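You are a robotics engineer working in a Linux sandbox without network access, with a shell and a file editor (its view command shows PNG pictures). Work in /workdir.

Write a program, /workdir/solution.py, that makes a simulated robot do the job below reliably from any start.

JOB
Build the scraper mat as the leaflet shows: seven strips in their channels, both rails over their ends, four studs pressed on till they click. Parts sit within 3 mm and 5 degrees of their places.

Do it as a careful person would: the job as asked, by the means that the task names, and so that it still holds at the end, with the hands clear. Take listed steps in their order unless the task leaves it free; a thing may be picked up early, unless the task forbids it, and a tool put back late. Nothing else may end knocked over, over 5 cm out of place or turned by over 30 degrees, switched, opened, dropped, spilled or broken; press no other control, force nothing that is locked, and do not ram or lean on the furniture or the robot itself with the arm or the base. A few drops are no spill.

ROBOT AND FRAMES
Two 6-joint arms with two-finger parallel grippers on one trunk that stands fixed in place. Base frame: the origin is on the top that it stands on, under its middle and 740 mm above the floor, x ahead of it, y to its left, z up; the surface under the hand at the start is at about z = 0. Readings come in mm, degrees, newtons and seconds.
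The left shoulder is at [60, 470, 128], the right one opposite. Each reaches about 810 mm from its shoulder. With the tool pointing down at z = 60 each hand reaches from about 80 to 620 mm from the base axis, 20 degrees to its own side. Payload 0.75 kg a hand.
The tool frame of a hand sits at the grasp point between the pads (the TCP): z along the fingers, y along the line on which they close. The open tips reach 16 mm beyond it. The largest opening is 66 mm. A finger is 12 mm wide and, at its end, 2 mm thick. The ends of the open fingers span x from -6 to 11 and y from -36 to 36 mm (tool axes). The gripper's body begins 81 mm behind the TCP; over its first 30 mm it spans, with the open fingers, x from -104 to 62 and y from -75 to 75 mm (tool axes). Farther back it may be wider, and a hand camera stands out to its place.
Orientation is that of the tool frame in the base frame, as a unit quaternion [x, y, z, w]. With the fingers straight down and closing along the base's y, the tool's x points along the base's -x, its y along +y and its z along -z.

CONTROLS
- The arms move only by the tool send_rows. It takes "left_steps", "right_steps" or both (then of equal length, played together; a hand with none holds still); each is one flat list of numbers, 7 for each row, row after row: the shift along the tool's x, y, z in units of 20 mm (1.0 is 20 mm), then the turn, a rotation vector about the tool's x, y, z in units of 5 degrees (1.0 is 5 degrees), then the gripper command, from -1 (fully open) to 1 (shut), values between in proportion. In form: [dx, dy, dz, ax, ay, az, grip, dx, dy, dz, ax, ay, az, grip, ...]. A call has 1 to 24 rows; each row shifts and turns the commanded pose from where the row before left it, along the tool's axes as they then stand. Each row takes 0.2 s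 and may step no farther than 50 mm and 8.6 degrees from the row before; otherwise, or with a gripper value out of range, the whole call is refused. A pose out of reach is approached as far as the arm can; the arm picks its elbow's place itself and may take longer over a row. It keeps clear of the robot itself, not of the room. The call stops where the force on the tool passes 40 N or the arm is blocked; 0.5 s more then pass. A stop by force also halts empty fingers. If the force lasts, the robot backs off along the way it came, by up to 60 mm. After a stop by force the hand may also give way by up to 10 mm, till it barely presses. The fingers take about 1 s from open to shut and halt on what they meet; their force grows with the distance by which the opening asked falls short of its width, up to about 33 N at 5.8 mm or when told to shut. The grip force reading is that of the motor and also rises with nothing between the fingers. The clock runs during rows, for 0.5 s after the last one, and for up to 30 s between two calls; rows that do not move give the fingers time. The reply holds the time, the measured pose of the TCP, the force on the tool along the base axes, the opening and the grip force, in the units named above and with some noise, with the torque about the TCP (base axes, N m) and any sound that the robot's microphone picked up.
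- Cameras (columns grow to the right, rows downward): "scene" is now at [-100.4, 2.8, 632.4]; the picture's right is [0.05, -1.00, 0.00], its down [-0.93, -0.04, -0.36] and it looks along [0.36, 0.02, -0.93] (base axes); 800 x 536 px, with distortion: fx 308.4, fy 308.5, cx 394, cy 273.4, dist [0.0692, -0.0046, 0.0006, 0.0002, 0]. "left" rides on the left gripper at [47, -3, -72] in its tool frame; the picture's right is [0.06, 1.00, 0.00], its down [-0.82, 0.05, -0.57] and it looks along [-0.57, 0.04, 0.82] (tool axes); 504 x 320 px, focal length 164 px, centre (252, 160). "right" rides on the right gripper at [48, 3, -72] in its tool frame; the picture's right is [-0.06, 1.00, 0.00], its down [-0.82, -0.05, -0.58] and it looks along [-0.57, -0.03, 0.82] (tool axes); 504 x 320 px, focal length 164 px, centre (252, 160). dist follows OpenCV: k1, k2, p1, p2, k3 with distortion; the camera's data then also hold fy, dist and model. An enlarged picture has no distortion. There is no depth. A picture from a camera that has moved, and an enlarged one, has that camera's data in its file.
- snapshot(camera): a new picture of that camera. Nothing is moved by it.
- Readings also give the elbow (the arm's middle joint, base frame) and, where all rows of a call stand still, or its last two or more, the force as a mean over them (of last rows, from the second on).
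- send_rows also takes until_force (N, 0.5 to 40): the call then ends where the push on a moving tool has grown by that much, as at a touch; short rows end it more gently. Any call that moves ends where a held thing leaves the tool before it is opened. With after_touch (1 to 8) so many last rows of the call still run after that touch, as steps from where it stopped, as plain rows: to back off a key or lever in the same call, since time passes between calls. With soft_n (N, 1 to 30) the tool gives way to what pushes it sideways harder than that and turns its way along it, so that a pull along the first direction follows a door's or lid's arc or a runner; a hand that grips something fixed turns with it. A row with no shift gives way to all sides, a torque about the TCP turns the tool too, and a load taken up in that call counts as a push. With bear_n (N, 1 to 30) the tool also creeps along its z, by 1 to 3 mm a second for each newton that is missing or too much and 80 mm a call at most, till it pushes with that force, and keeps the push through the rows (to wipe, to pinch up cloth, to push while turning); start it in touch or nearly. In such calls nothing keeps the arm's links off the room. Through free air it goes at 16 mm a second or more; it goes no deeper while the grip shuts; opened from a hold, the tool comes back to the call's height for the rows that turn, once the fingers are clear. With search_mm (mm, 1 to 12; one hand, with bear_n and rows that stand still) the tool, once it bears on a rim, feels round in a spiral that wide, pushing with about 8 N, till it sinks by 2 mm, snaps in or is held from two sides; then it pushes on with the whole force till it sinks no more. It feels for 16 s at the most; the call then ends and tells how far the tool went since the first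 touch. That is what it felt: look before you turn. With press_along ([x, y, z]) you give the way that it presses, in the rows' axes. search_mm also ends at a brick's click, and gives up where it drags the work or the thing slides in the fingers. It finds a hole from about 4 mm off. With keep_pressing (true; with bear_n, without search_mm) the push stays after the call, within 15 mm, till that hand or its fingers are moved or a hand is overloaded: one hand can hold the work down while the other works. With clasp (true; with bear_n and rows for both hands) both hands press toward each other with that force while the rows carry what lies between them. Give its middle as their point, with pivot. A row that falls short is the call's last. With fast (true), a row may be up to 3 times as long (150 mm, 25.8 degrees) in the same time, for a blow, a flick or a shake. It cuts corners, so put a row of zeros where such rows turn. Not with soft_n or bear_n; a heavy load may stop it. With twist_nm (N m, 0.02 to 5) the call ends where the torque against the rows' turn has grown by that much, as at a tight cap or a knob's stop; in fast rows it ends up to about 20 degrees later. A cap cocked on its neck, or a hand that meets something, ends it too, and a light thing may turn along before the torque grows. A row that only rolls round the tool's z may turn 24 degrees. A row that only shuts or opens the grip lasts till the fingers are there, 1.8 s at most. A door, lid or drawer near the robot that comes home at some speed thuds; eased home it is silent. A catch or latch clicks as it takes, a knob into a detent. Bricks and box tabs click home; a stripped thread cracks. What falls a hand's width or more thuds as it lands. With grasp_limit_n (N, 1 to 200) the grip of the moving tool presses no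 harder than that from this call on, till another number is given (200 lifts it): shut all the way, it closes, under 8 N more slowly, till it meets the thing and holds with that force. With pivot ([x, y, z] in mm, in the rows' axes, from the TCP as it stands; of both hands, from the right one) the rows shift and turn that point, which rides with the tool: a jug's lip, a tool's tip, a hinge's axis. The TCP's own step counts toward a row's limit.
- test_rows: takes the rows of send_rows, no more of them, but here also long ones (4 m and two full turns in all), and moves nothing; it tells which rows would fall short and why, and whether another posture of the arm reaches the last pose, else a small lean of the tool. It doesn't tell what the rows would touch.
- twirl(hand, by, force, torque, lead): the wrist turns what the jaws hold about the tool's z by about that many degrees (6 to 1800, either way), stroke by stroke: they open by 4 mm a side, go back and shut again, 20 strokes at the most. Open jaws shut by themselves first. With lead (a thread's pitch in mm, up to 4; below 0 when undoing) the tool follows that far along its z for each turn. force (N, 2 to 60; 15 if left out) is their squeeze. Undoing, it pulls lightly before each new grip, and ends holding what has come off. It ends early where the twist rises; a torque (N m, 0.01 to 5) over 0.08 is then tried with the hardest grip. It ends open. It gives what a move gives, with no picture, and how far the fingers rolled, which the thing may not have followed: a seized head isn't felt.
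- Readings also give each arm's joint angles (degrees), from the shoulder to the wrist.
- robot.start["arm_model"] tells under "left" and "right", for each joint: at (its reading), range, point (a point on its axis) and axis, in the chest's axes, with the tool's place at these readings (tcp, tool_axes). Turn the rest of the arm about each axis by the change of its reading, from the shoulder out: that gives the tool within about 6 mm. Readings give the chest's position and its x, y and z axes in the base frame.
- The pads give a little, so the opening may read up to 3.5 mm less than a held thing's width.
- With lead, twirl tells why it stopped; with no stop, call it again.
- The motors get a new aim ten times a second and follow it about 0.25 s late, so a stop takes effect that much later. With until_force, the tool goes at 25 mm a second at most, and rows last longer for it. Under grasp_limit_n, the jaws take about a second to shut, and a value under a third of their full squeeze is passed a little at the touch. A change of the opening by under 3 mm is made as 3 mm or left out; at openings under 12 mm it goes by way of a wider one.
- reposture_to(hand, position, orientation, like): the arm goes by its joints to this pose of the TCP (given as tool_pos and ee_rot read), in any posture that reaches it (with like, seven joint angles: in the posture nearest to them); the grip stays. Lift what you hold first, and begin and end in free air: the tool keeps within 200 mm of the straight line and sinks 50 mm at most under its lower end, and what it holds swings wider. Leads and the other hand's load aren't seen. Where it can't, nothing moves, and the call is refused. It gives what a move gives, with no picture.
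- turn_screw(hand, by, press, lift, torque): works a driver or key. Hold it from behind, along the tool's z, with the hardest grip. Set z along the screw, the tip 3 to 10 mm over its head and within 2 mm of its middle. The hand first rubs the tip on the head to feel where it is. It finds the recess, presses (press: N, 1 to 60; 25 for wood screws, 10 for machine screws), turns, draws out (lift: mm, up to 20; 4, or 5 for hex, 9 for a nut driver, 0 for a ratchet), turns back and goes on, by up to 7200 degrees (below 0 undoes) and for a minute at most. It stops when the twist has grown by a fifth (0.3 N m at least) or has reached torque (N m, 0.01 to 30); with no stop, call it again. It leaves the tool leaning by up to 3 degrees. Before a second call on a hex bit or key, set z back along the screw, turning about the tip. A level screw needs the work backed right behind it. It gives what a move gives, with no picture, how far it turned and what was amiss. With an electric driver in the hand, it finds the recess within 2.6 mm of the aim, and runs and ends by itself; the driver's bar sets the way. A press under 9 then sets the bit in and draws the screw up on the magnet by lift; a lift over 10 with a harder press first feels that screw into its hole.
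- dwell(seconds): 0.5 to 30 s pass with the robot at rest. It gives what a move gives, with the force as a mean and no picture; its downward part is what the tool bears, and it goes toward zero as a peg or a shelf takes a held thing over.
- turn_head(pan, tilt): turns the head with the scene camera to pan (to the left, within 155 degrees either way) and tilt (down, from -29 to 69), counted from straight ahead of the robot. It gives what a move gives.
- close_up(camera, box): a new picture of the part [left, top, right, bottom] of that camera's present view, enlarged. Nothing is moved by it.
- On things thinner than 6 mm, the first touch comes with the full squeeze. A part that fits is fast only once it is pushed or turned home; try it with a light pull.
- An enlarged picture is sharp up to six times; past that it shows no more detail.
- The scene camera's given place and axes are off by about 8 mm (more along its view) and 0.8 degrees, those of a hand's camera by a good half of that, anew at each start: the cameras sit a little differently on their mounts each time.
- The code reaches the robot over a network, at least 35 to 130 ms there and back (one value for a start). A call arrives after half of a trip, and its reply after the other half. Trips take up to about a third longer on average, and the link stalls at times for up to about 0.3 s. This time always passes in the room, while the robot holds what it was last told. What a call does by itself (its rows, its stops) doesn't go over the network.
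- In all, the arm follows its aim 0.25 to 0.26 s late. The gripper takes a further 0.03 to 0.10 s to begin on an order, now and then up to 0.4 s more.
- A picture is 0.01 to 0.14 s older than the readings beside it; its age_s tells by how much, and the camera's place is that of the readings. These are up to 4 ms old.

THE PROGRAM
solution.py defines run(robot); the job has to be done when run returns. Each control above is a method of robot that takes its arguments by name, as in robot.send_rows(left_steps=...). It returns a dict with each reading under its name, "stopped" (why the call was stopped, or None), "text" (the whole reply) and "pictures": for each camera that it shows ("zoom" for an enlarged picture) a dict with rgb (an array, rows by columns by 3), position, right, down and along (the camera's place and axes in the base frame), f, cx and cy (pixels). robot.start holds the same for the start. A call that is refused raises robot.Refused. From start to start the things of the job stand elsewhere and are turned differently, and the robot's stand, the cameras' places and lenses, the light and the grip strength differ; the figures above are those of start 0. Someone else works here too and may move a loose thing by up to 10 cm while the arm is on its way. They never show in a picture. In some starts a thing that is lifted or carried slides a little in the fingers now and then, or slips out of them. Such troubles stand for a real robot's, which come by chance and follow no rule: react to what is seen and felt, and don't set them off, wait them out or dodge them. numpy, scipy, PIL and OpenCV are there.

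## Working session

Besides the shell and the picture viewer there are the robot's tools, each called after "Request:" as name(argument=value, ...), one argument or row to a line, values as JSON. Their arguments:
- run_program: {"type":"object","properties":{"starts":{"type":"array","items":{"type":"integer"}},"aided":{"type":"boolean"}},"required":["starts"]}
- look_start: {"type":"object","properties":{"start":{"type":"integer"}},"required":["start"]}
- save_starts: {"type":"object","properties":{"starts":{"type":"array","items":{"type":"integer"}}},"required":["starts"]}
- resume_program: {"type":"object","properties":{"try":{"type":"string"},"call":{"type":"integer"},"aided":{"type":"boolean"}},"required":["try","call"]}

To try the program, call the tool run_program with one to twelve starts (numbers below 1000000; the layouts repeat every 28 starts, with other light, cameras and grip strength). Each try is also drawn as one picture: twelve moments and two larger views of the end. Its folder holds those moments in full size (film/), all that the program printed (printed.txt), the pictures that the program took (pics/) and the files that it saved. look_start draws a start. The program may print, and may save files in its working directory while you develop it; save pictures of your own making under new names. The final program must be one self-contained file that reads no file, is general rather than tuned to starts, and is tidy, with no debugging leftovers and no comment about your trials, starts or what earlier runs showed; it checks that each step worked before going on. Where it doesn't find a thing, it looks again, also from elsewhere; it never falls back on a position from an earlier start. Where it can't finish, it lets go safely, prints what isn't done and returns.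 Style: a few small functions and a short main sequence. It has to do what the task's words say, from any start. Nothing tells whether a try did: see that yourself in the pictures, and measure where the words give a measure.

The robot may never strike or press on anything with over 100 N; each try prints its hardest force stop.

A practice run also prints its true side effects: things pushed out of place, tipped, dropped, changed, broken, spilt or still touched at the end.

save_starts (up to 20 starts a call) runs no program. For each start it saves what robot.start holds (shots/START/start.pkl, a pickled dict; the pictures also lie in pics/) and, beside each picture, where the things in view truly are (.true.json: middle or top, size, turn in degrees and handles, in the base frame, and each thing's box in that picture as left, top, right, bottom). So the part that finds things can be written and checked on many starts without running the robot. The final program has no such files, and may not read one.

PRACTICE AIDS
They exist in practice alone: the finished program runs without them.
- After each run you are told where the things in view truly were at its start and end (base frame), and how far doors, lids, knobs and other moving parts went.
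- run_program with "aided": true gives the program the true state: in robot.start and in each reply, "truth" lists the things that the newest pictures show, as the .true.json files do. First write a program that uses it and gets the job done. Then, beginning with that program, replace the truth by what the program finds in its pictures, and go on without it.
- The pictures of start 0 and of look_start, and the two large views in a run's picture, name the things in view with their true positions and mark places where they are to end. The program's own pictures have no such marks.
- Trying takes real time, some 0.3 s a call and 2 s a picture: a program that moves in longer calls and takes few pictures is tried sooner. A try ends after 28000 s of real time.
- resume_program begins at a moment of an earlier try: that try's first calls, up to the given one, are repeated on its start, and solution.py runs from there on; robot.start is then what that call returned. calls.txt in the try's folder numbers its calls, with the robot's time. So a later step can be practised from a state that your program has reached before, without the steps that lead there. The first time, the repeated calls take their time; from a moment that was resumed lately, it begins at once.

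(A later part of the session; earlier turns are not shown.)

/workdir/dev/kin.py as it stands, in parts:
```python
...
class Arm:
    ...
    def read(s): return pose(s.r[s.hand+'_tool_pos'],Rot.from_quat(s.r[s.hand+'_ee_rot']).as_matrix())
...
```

```bash
cd /workdir; cat src/d_plan.py src/e_job.py | head -c 29500
```

```text
# ---------------------------------------------------------------- planning

RELAY = 5.0         # the cost of laying a part down on the way
SPOTS = np.array([pose(x, y, rz=turn) for x in range(110, 480, 20) for y in range(-520, 521, 20)
                  for turn in range(0, 180, 30)])


@dataclass
class Carry:
    """An arm takes a thing from where it lies to a goal."""
    cost: float
    arm: Arm = None
    thing: Thing = None
    hold: np.ndarray = None         # the hand's pose in the thing's frame
    approach: np.ndarray = None     # and before it grips, when it may tilt to keep off a wall
    goal: np.ndarray = None


@cache
def grasps(kind):
    """Ways to hold a part, the plainest first: their cost, the hand's pose about the middle, and the approach."""
    tilts = (0, 8, -8, 15, -15, 30, -30) if kind in STRIPS else (0,)
    shifts = (0,) if kind == "stud" else (0, 18, -18)
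    tips = {"rail": -0.5, "stud": -1}.get(kind, 1)
    options = []
    for lean, tilt, x, shallow in product((0, 12, -12, 24, -24, 34, -34, 44), tilts, shifts, (0, 1)):
        height = tips + shallow * SIZES[kind][2] / 4 + abs(lean) / 20       # a leaning tip's corner reaches lower
        options.append((2 * (lean / 22) ** 2 + (tilt / 8) ** 2 + (x / 8) ** 2 + 3 * shallow,
                        *(pose(x, 0, height, rx=roll) @ pose(ry=lean) @ DOWN for roll in (0, tilt))))
    return sorted(options, key=lambda option: option[0])


def ways_round(thing):
    """The turns about the vertical after which the thing can be taken alike."""
    step = 180 if thing.kind != "stud" else 90 if thing.quarters() else 30
    return np.array([pose(rz=turn) for turn in range(0, 360, step)])


def width(kind, hold):
    return SIZES[kind][2 if abs(hold[2, 1]) > 0.7 else 1]


def finger_room(hand, opening, things):
    backs = [(x * (5 + 0.37 * h), y * (opening / 2 + 1.4 + 0.43 * h), -h)
             for x, y, h in product((1, -1), (1, -1), (0, 10, 20))]
    return clearance(apply(hand, backs), things).min(-1)


def cheapest(carries):
    return min(carries, key=lambda carry: carry.cost)


class Planner:
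    """Chooses the arm, the grasp and the goal of a carry. In later attempts a whim makes it try other ones."""

    def __init__(self, arms, things, attempt):
        self.arms, self.things = arms, things
        self.whim, self.chance = np.clip(attempt - 1, 0, 6), np.random.default_rng(attempt)

    def easiest(self, arm, hands, opening, things, costs=0, limit=np.inf):
        """Of these poses of the hand, the cost and the number of the least awkward one to come down to."""
        spans = arm.aims(RAISED @ hands)[1]
        spare, off_shoulder = FULL_SPAN - norm(spans, axis=1), norm(spans[:, :2], axis=1)
        if spare.max() < 0:
            return np.inf, 0
        forearm = norm(arm.shoulder[:2] + np.linspace(0.7, 1, 9)[:, None, None] * spans[:, :2], axis=2)
        off_trunk, body = np.minimum(forearm.min(0), forearm[-1] - 15), apply(hands, BODY)
        room = np.minimum(clearance(body, things), body[..., 2] + 3).min(1)
        lacks = np.maximum(0, [(55 - spare) / 18, (195 - off_shoulder) / 10, (92 - off_trunk) / 5,
                               (30 - room) / 10, (3 - finger_room(hands, opening, things)) / 4])
        costs = costs + np.square(lacks).sum(0) + self.whim * self.chance.random(len(hands))
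        costs[(spare < 0) | (room < 8)] = np.inf
        best = np.inf, 0
        for i in np.argsort(costs)[:40]:
            if costs[i] < min(best[0], limit):
                best = min(best, (costs[i] + arm.strain(hands[i]), i))
        return best

    def carry(self, thing, goals, costs=0, without=None):
        """The best carry of the thing to one of these poses, which have these costs."""
        others = [other for other in self.things if other not in (thing, without)]
        best, frames = Carry(np.inf), thing.stance() @ ways_round(thing)
        for (cost, grasp, approach), arm in product(grasps(thing.kind), self.arms):
            if cost > 0.7 * best.cost:
                break
            for turned in frames:
                opening = width(thing.kind, turned @ grasp) + 10
                hand = thing.pose @ turned @ approach
                taking = cost + self.easiest(arm, hand[None], opening, others, limit=best.cost - cost)[0]
                if taking < best.cost:
                    placing, i = self.easiest(arm, goals @ turned @ grasp, opening, others, costs, best.cost - taking)
                    carry = Carry(taking + placing, arm, thing, turned @ grasp, turned @ approach, goals[i])
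                    best = cheapest([best, carry])
        return best

    def free_spots(self, thing):
        """The places on the table where the thing has room, and how much."""
        length, breadth, _ = SIZES[thing.kind]
        axis = np.linspace((breadth - length, 0, 6), (length - breadth, 0, 6), 11) / 2
        room = clearance(apply(SPOTS, axis), besides(thing, self.things)).min(1) - breadth / 2
        return SPOTS[room > 10], room[room > 10]

    def righting(self, thing):
        """Lays a toppled part down so far turned that it tips back by a quarter turn; failing that, just as it is."""
        spots, room = (values[::7] for values in self.free_spots(thing))
        spots, room = np.vstack([spots, spots @ pose(rz=180)]), np.r_[room, room]
        costs = norm(spots[:, :2, 3] - thing.pose[:2, 3], axis=1) / 150 + (np.maximum(0, 40 - room) / 12) ** 2
        tipped = pose(z=11, ry=70) if thing.kind == "stud" else pose(z=19, rx=48 * np.sign(thing.quarters()))
        turns = ways_round(thing) if abs(thing.quarters()) == 2 else [pose()]
        carry = cheapest(self.carry(thing, spots @ tipped @ turn @ inv(thing.stance()), costs) for turn in turns)
        if carry.cost > 5 * RELAY:
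            plain = self.carry(thing, spots @ pose(z=11) @ inv(thing.stance()), costs + 4 * RELAY)
            carry = cheapest([carry, plain])
        return carry

    def relays(self, thing, goals):
        """Carries to spots between the arms from where the goals are easier to reach, at the cost of both legs."""
        spots, room = self.free_spots(thing)
        chosen = []
        for spot in spots[np.argsort(norm(spots[:, :2, 3] - (130, 0), axis=1) / 10 - np.minimum(room, 35))]:
            if len(chosen) < 3 and all(norm(spot[:2, 3] - other[:2, 3]) > 50 for other in chosen):
                chosen.append(spot)
                first = self.carry(thing, spot @ ways_round(thing))
                first.cost = max(first.cost, self.carry(Thing(thing.kind, spot), goals, without=thing).cost) + RELAY
                yield first

    def next_carry(self, parts, place):
        """The best carry of one of these parts toward the place."""
        if parts[0].quarters():
            carries = [self.righting(parts[0])]
        else:
            goals = place @ ways_round(parts[0])
            carries = [self.carry(part, goals) for part in parts]
            if cheapest(carries).cost > RELAY:
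                carries += [carry for part in parts for carry in self.relays(part, goals)]
        if cheapest(carries).cost == np.inf:
            raise Trouble("no arm reaches it")
        return cheapest(carries)


# ---------------------------------------------------------------- the job

COUNTS = {"leaflet": 1, "green": 1, "red": 2, "brush": 2, "grey": 2, "rail": 2, "stud": 4}
ATTEMPTS = 20       # moves for one step, counting those that hand a part over or set it upright
PECKS = [pose(x, y) for x, y in ((0, 0), (0, 0), (1, 0), (-0.5, 0.9), (-0.5, -0.9))]


@dataclass(eq=False)
class Step:
    """A part and its place on the bed."""
    kind: str
    place: np.ndarray
    done: bool = False
    clicked: bool = False
    coaxed: int = 0


def layers():
    """The leaflet's steps: the strips from the middle outward, the rails, the studs."""
    return ([Step(STRIPS[abs(k)], pose(0, PITCH * k, CHANNEL_FLOOR)) for k in (0, 1, -1, 2, -2, 3, -3)],
            [Step("rail", pose(x, 0, BED_TOP, rz=90)) for x in (PIN_X, -PIN_X)],
            [Step("stud", pose(x, y, RAIL_TOP + 1)) for x, y in PINS])


class Scene:
    """What is known of the table."""

    def __init__(self, robot):
        self.head, self.stand = Head(robot), Thing("robot", pose())
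        self.fitted, self.loose, self.enough = {}, [], FAIR
        self.handled = self.before = None       # the part last taken in this step, and the table before it
        for pan, tilt in ((0, 60), (0, 50), (20, 60), (-20, 60)):
            self.head.turn(pan, tilt)
            self.bed = self.head.find_bed()
            if self.bed:
                return
        raise Trouble("the bed isn't to be seen")

    @property
    def mat(self):
        return [self.bed, *self.fitted.values()]

    @property
    def things(self):
        return self.mat + self.loose + [self.stand]

    def marks(self, arm):
        """What the hand can take its bearings from."""
        return self.mat + [t for t in self.loose if t.kind in SIZES and t is not arm.held and not t.askew_in]

    def put_bed(self, place):
        self.bed.pose = place
        for step, part in self.fitted.items():
            part.pose = place @ step.place

    def shift_mat(self, view, marks, mm, tries):
        """Moves the mat till these parts of it match the picture. Gives how well they do."""
        spread = np.array(sliding(self.bed, mm))
        move, match, _ = align([(view, view.edges(marks, self.things))], self.bed.pose, spread, tries)
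        self.put_bed(level(move @ self.bed.pose))
        return match.min()

    def follow_bed(self, arm=None):
        """The bed isn't fixed: finds it again near its place. Gives the picture, and how well that shows the mat."""
        view, place = self.head.close_up(self.bed), self.bed.pose
        view.solids = arm.solids() if arm else []
        match = max(self.shift_mat(view, self.mat, 7, 100) for _ in range(2))
        self.shift_mat(view, [self.bed], 1, 1)      # the parts have some play, so the bed has the last word
        if match < 0.35:
            self.put_bed(place)
        return view, match

    def view_bed(self):
        """A picture of the bed, wherever it now is. Once the green strip is in, that marks its middle."""
        sightings = [(*self.follow_bed(), self.bed.pose)]
        if sightings[0][1] < 0.75:
            for place in candidates(self.head.view(), "green" if self.fitted else "bed", [])[:2]:
                self.put_bed(place)
                sightings.append((*self.follow_bed(), self.bed.pose))
        view, match, place = max(sightings, key=lambda sighting: sighting[1])
        self.put_bed(place)
        if match < 0.35:
            raise Trouble("the bed isn't to be seen")
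        return view

    def shows_in_place(self, step):
        """Whether the step's part sits in its place; it then belongs to the mat."""
        self.fitted.pop(step, None)
        self.loose = besides(self.handled, self.loose)
        square = [thing for thing in self.loose if not thing.askew_in]
        view, part = self.view_bed(), Thing(step.kind, self.bed.pose @ step.place)
        if lies_there(part, view, self.mat + square, 2.5):
            self.fitted[step], self.loose = part, square
        elif self.missing(step.kind) and refit(part, [view], self.things, tumbling(part, 3)).min() > 0.85:
            self.loose.append(Thing(step.kind, part.pose, view))
        return step in self.fitted

    def missing(self, kind):
        return COUNTS[kind] - sum(thing.kind == kind for thing in self.things)

    def find(self, kind, view, closer, before=None):
        if self.missing(kind):
            places = candidates(view, kind, self.things, before)
            if before and self.handled:
                places.insert(1, level(self.handled.pose))
            self.loose += search(view, places, closer, kind, self.missing(kind), self.things, self.enough)

    def survey(self, wanted):
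        """Checks where the loose things lie, and searches for the missing ones."""
        whole = self.head.view()
        self.before = self.before or whole
        self.loose = [thing for thing in self.loose if lies_there(thing, whole, self.things, 3)]
        for kind in COUNTS:
            if kind != wanted or not self.handled:
                self.find(kind, whole, self.head.close_up)
        self.find(wanted, whole, self.head.close_up, self.before)


def park(scene, arms):
    for arm in arms:
        if not arm.parked():
            arm.travel(arm.home, scene.things)


def look_round(scene, arms, kind):
    """Searches from elsewhere: with each hand's camera, and past the arms while they stand differently."""
    missing = scene.missing(kind)
    for arm in arms:
        side = np.sign(arm.shoulder[1])
        for x, y, turn in ((340, 150, -20), (420, 430, 10), (260, 620, 60), (190, 230, -100)):
            hand = pose(x, side * y, 130, rz=side * turn) @ DOWN
            if scene.missing(kind) == missing and clearance(apply(hand, BODY), scene.things).min() > 25:
                arm.travel(hand, scene.things)
                scene.find(kind, scene.head.view(), scene.head.close_up, scene.before)
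                with suppress(Trouble):
                    view = arm.look(scene.marks(arm), scene.things)
                    scene.find(kind, view, lambda thing: view, view)
        park(scene, arms)


def aim_at(scene, arm, thing):
    """Finds the hand's place, and that of the thing under it."""
    view = arm.look(scene.marks(arm) + [thing] * bool(thing.askew_in), scene.things)
    views, spread = ([view, thing.askew_in], tumbling(thing, 3)) if thing.askew_in else ([view], sliding(thing, 2))
    match = refit(thing, views, scene.things, spread)
    if match.mean() < 0.8:
        _, share, seen = recognise(view, thing.kind, level(thing.pose @ thing.stance()), besides(thing, scene.things))
        if share > 0.9 and norm(six(inv(thing.pose) @ seen.pose)[3:]) < 25:
            thing.pose, match = seen.pose, (share, share)
        elif share > 0.9 and abs(seen.quarters()) != abs(thing.quarters()):
            thing.pose, thing.askew_in = seen.pose, seen.askew_in
            raise Trouble("it lies another way up")
    if match[0] < 0.33 or match[1] < 0.5:
        raise Trouble("it is no longer there")


def pick(scene, carry):
    arm, thing, approach = carry.arm, carry.thing, carry.approach
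    between = width(thing.kind, carry.hold)
    room = finger_room(thing.pose @ approach, between + 11, besides(thing, scene.things))
    arm.opening = between + 11 + np.clip(room - 4, 0, 10)
    arm.travel(pose(z=62) @ thing.pose @ approach, scene.things)
    aim_at(scene, arm, thing)
    arm.reach(pose(z=9) @ thing.pose @ approach @ pose(z=-8), 2.5)
    aim_at(scene, arm, thing)
    scene.handled = thing
    arm.reach(thing.pose @ approach, 1.5, 5)
    arm.take(thing, carry.hold, between)


def put_down(scene, arm, spot):
    arm.travel(RAISED @ spot @ inv(arm.grip), scene.things)
    with suppress(Trouble):
        arm.watch_part(arm.look(scene.marks(arm), scene.things), scene.head.close_up(arm.held), scene.things)
    arm.reach(pose(z=8) @ spot @ inv(arm.grip), 3, 10)
    arm.move(pose(z=-2) @ spot @ inv(arm.grip), step=4)
    arm.let_go()


def sight(scene, arm, bed_hidden=False):
    """Measures afresh where the bed, the hand and the part in it are."""
    above, _ = scene.follow_bed(arm)
    arm.watch_part(arm.view() if bed_hidden else arm.look(scene.mat, scene.things), above, scene.things)


def lay_strip(scene, arm, place, turn):
    """Sets one corner into the channel, slides it against the walls, lays the strip flat and eases it back."""
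    side = np.sign(arm.shoulder[1])

    def at(end, wall, depth, pitch, roll):
        corner = pose(115.8 - end, side * (12.6 - wall), BED_TOP - CHANNEL_FLOOR - depth)
        tilted = corner @ pose(ry=pitch) @ pose(rx=-side * roll) @ pose(-115, -side * 12, 0)
        return scene.bed.pose @ place @ tilted @ turn @ inv(arm.grip)

    arm.reach(at(6, 5, -10, 3, 12), 2, 10)
    sight(scene, arm)
    arm.reach(at(6, 5, -6, 3, 12), 1.2)
    for stage in ((6, 5, 7.5, 3, 12), (-3, 5, 8, 3, 12), (-3, 5, 7, 0, 12), (-2, -2.5, 7, 0, 12),
                  (-1, -1.5, 8, 0, 0), (3.5, 0, 8, 0, 0)):
        arm.move(at(*stage), step=4)


def thread_on(scene, arm, place, turn):
    """Lowers a rail or a stud over the pins; where it comes to stand on them, lifts it and aims again."""
    trim = pose(-0.6 * (arm.held.kind == "stud"))       # a held stud looks a little farther from the camera than it is

    def at(height, shift=pose()):
        return pose(z=height - place[2, 3]) @ scene.bed.pose @ place @ shift @ turn @ inv(arm.grip) @ trim

    for shift in PECKS:
        arm.reach(at(PIN_TOP + 10), 2, 6)
        for within in (1, 0.8):
            sight(scene, arm, arm.held.kind == "rail")
            arm.reach(at(PIN_TOP + 3, shift), within)
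        arm.move(at(PIN_TOP - 3, shift), step=2)
        arm.move(at(18, shift), step=3)
        if arm.held.pose[2, 3] < 23.2 and norm((arm.held.pose - scene.bed.pose @ place)[:2, 3]) < 2.7:
            return
    raise Trouble("it doesn't go over the pins")


def fit(scene, carry, step):
    """Carries a part to its place on the bed and fits it there."""
    arm, turn = carry.arm, inv(scene.bed.pose @ step.place) @ carry.goal
    inward = 0.4 * (scene.bed.pose[:2, 3] - carry.goal[:2, 3]) * (step.kind == "rail")      # for a good view
    arm.travel(pose(*inward) @ RAISED @ carry.goal @ inv(arm.grip), scene.things)
    sight(scene, arm)
    arm.clicked = False
    (lay_strip if step.kind in STRIPS else thread_on)(scene, arm, step.place, turn)
    arm.let_go()
    step.clicked = arm.clicked


def press(scene, planner, step):
    """Presses a stud with the shut fingertips, harder and harder, till it clicks."""
    stud = scene.fitted[step]
    carry = planner.next_carry([stud], stud.pose)
    arm, hand = carry.arm, carry.goal @ carry.hold
    lean = hand[:2, 2]
    corner = lean * (8 + 4 / max(0.2, norm(lean)))      # leaning tips touch with their rear corner, and give way
    tips = pose(*(stud.pose - hand)[:2, 3] + corner, PIN_TOP + 7 - hand[2, 3]) @ hand
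    arm.opening, arm.clicked = 0, False
    arm.travel(pose(z=40) @ tips, scene.things)
    for height in (14, 6):
        arm.look(scene.mat, scene.things)
        arm.reach(pose(z=height) @ tips, height / 6, 10)
    try:
        arm.move(pose(z=-5) @ tips, step=2)
        base = arm.joints
        for newtons in range(10, 44, 3):
            if not arm.clicked:
                arm.push(base, newtons)
        arm.push(base, 0)
    finally:
        step.clicked = arm.clicked
    arm.withdraw()


def raised_end(rail, place):
    """Where one end of a rail still stands on its pin while the other has gone down, if it does."""
    ends = [place @ pose(x) for x in (PIN_Y, -PIN_Y)]
    holes = apply(rail.pose, [(PIN_Y, 0, 0), (-PIN_Y, 0, 0)])
    low, high = sorted(((holes[norm(holes - end[:3, 3], axis=1).argmin()] - end[:3, 3], end) for end in ends),
                       key=lambda pair: pair[0][2])
    if low[0][2] < 8 and norm(low[0][:2]) < 5 and norm(high[0][:2]) < 8:
        return high[1]


def coax_rail(scene, planner, rail, end):
    """Rocks the raised end of a rail between the open fingers, till it drops over its pin."""
    raised = Thing("rail", pose(z=PIN_TOP - BED_TOP - 1) @ end)
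    carry = planner.carry(raised, raised.pose[None], without=rail)
    if not carry.arm:
        raise Trouble("no arm reaches it")
    arm, cage = carry.arm, raised.pose @ carry.hold
    arm.opening, scene.handled = 44, rail
    arm.travel(RAISED @ cage, scene.things)
    arm.look(scene.mat + [rail], scene.things)
    arm.reach(cage, 1.5, 5)
    arm.move(*[cage @ pose(y=y) for y in (10, -10, 0)], step=1.5)
    arm.rise()


def parts_to_take(scene, arms, kind, attempt):
    """The loose parts of this kind. One that has fallen comes first, and is searched for long before the others."""
    scene.enough = FAIR if attempt < 5 else (SURE, POOR)[attempt % 2]       # a sighting may mislead, or be faint
    scene.survey(kind)
    if scene.missing(kind) and (scene.handled or not any(thing.kind == kind for thing in scene.loose)):
        look_round(scene, arms, kind)
    parts = [thing for thing in scene.loose if thing.kind == kind]
    fallen = [part for part in parts if part.askew_in or part.quarters()]
    if not parts or (scene.handled and scene.missing(kind) and not fallen and attempt < 8):
        raise Trouble("it isn't to be found")
    return fallen[:1] or parts


def bring(scene, arms, step, attempt):
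    """Brings a part one move nearer to its place."""
    parts = parts_to_take(scene, arms, step.kind, attempt)
    planner, place = Planner(arms, scene.things, attempt), scene.bed.pose @ step.place
    end = raised_end(parts[0], place) if step.kind == "rail" else None
    if end is not None and step.coaxed < 2:
        step.coaxed += 1
        return coax_rail(scene, planner, parts[0], end)
    carry, step.coaxed = planner.next_carry(parts, place), 0
    pick(scene, carry)
    if norm(carry.goal[:3, 3] - place[:3, 3]) < 1:
        fit(scene, carry, step)
    else:
        put_down(scene, carry.arm, carry.goal)


def recover(scene, arm):
    """After a mishap: lifts the hand, and lays a part that it still holds back where it came from, or else down."""
    for attempt in range(4):
        with suppress(Trouble):
            if arm.held and (attempt > 1 or arm.gap < 3):
                arm.let_go()
            arm.withdraw()
            if arm.held:
                put_down(scene, arm, arm.source)
            return


def advance(scene, arms, step, attempt):
    """Makes the step's next move; true once the scene camera shows it done, and a stud has been heard to click."""
    park(scene, arms)
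    if step.kind == "stud" and step.clicked:
        scene.fitted[step] = Thing("stud", scene.bed.pose @ step.place)
        return True
    if not scene.shows_in_place(step):
        bring(scene, arms, step, attempt)
    elif step.kind == "stud":
        press(scene, Planner(arms, scene.things, attempt), step)
    else:
        return True
    return False


def do_step(scene, arms, step):
    """Goes on with a step, through mishaps, till it is done; gives whether it is."""
    step.done, scene.handled, scene.before = False, None, None
    for attempt in range(ATTEMPTS):
        try:
            step.done = advance(scene, arms, step, attempt)
        except Trouble as trouble:
            print(f"{step.kind}: {trouble}")
            for arm in arms:
                if not arm.parked():
                    recover(scene, arm)
        if step.done:
            return True
    park(scene, arms)
    return False


def run(robot):
    arms = [Arm(robot, side) for side in ("left", "right")]
    strips, rails, studs = layers()
    try:
        for arm in arms:
            arm.find_fingers()
        scene = Scene(robot)
        twice = 2 * strips + 2 * rails      # the second round checks each layer before it is covered
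        if all(do_step(scene, arms, step) for step in twice):
            for step in studs:
                do_step(scene, arms, step)
    except Trouble as trouble:
        print(trouble)
    left = [step.kind for step in strips + rails + studs if not step.done]
    print("Not done: " + ", ".join(left) if left else "The mat is built.")
```

View /workdir/runs/032_start481/film.png

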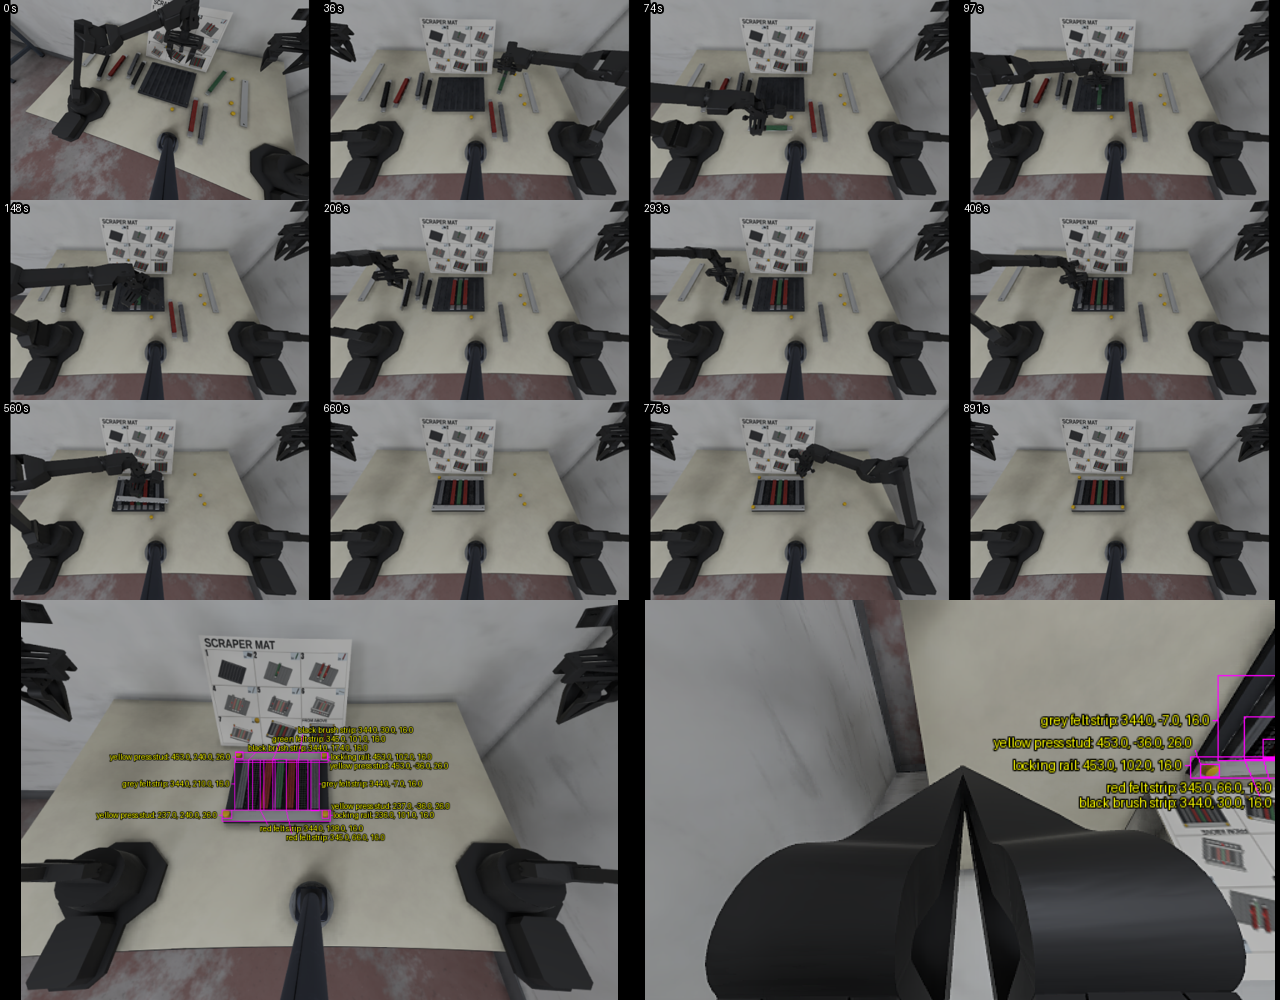

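```bash
cd /workdir; cp solution.py /tmp/solution_dev_v12.py
cat src/a_geom.py src/b_find.py src/c_arm.py src/d_plan.py src/e_job.py > solution.py
wc -l solution.py; awk 'length>120' solution.py | wc -l
grep -nE 'open\(|pickle|truth|import os|time\.|\.save|imwrite|print\(|TODO|debug|trial' solution.py
python - <<'E'
import ast,re
s=open('solution.py').read(); t=ast.parse(s)
names=[]
for n in ast.walk(t):
    if isinstance(n,(ast.FunctionDef,ast.ClassDef)): names.append(n.name)
for n in t.body:
    if isinstance(n,ast.Assign):
        for x in ast.walk(n.targets[0]):
            if isinstance(x,ast.Name): names.append(x.id)
    if isinstance(n,(ast.Import,ast.ImportFrom)):
        names+= [a.asname or a.name for a in n.names]
print('unused:',[n for n in names if len(re.findall(r'\b'+n+r'\b',s))<2])
print('longest:',sorted(((n.end_lineno-n.lineno+1,n.name) for n in ast.walk(t) if isinstance(n,ast.FunctionDef)),reverse=True)[:6])
import importlib.util
sp=importlib.util.spec_from_file_location('s','solution.py'); m=importlib.util.module_from_spec(sp); sp.loader.exec_module(m); print(m.run)
E
md5sum solution.py
```

```text
1388 solution.py
0
1364:            print(f"{step.kind}: {trouble}")
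1386:        print(trouble)
1388:    print("Not done: " + ", ".join(left) if left else "The mat is built.")
unused: []
longest: [(31, 'align'), (23, 'press'), (22, 'probe'), (19, 'outline'), (19, 'landings'), (19, 'find_fingers')]
<function run at 0x7febb7641800>
dc8ba57640d0dc2ce146486e51d81399  solution.py
```

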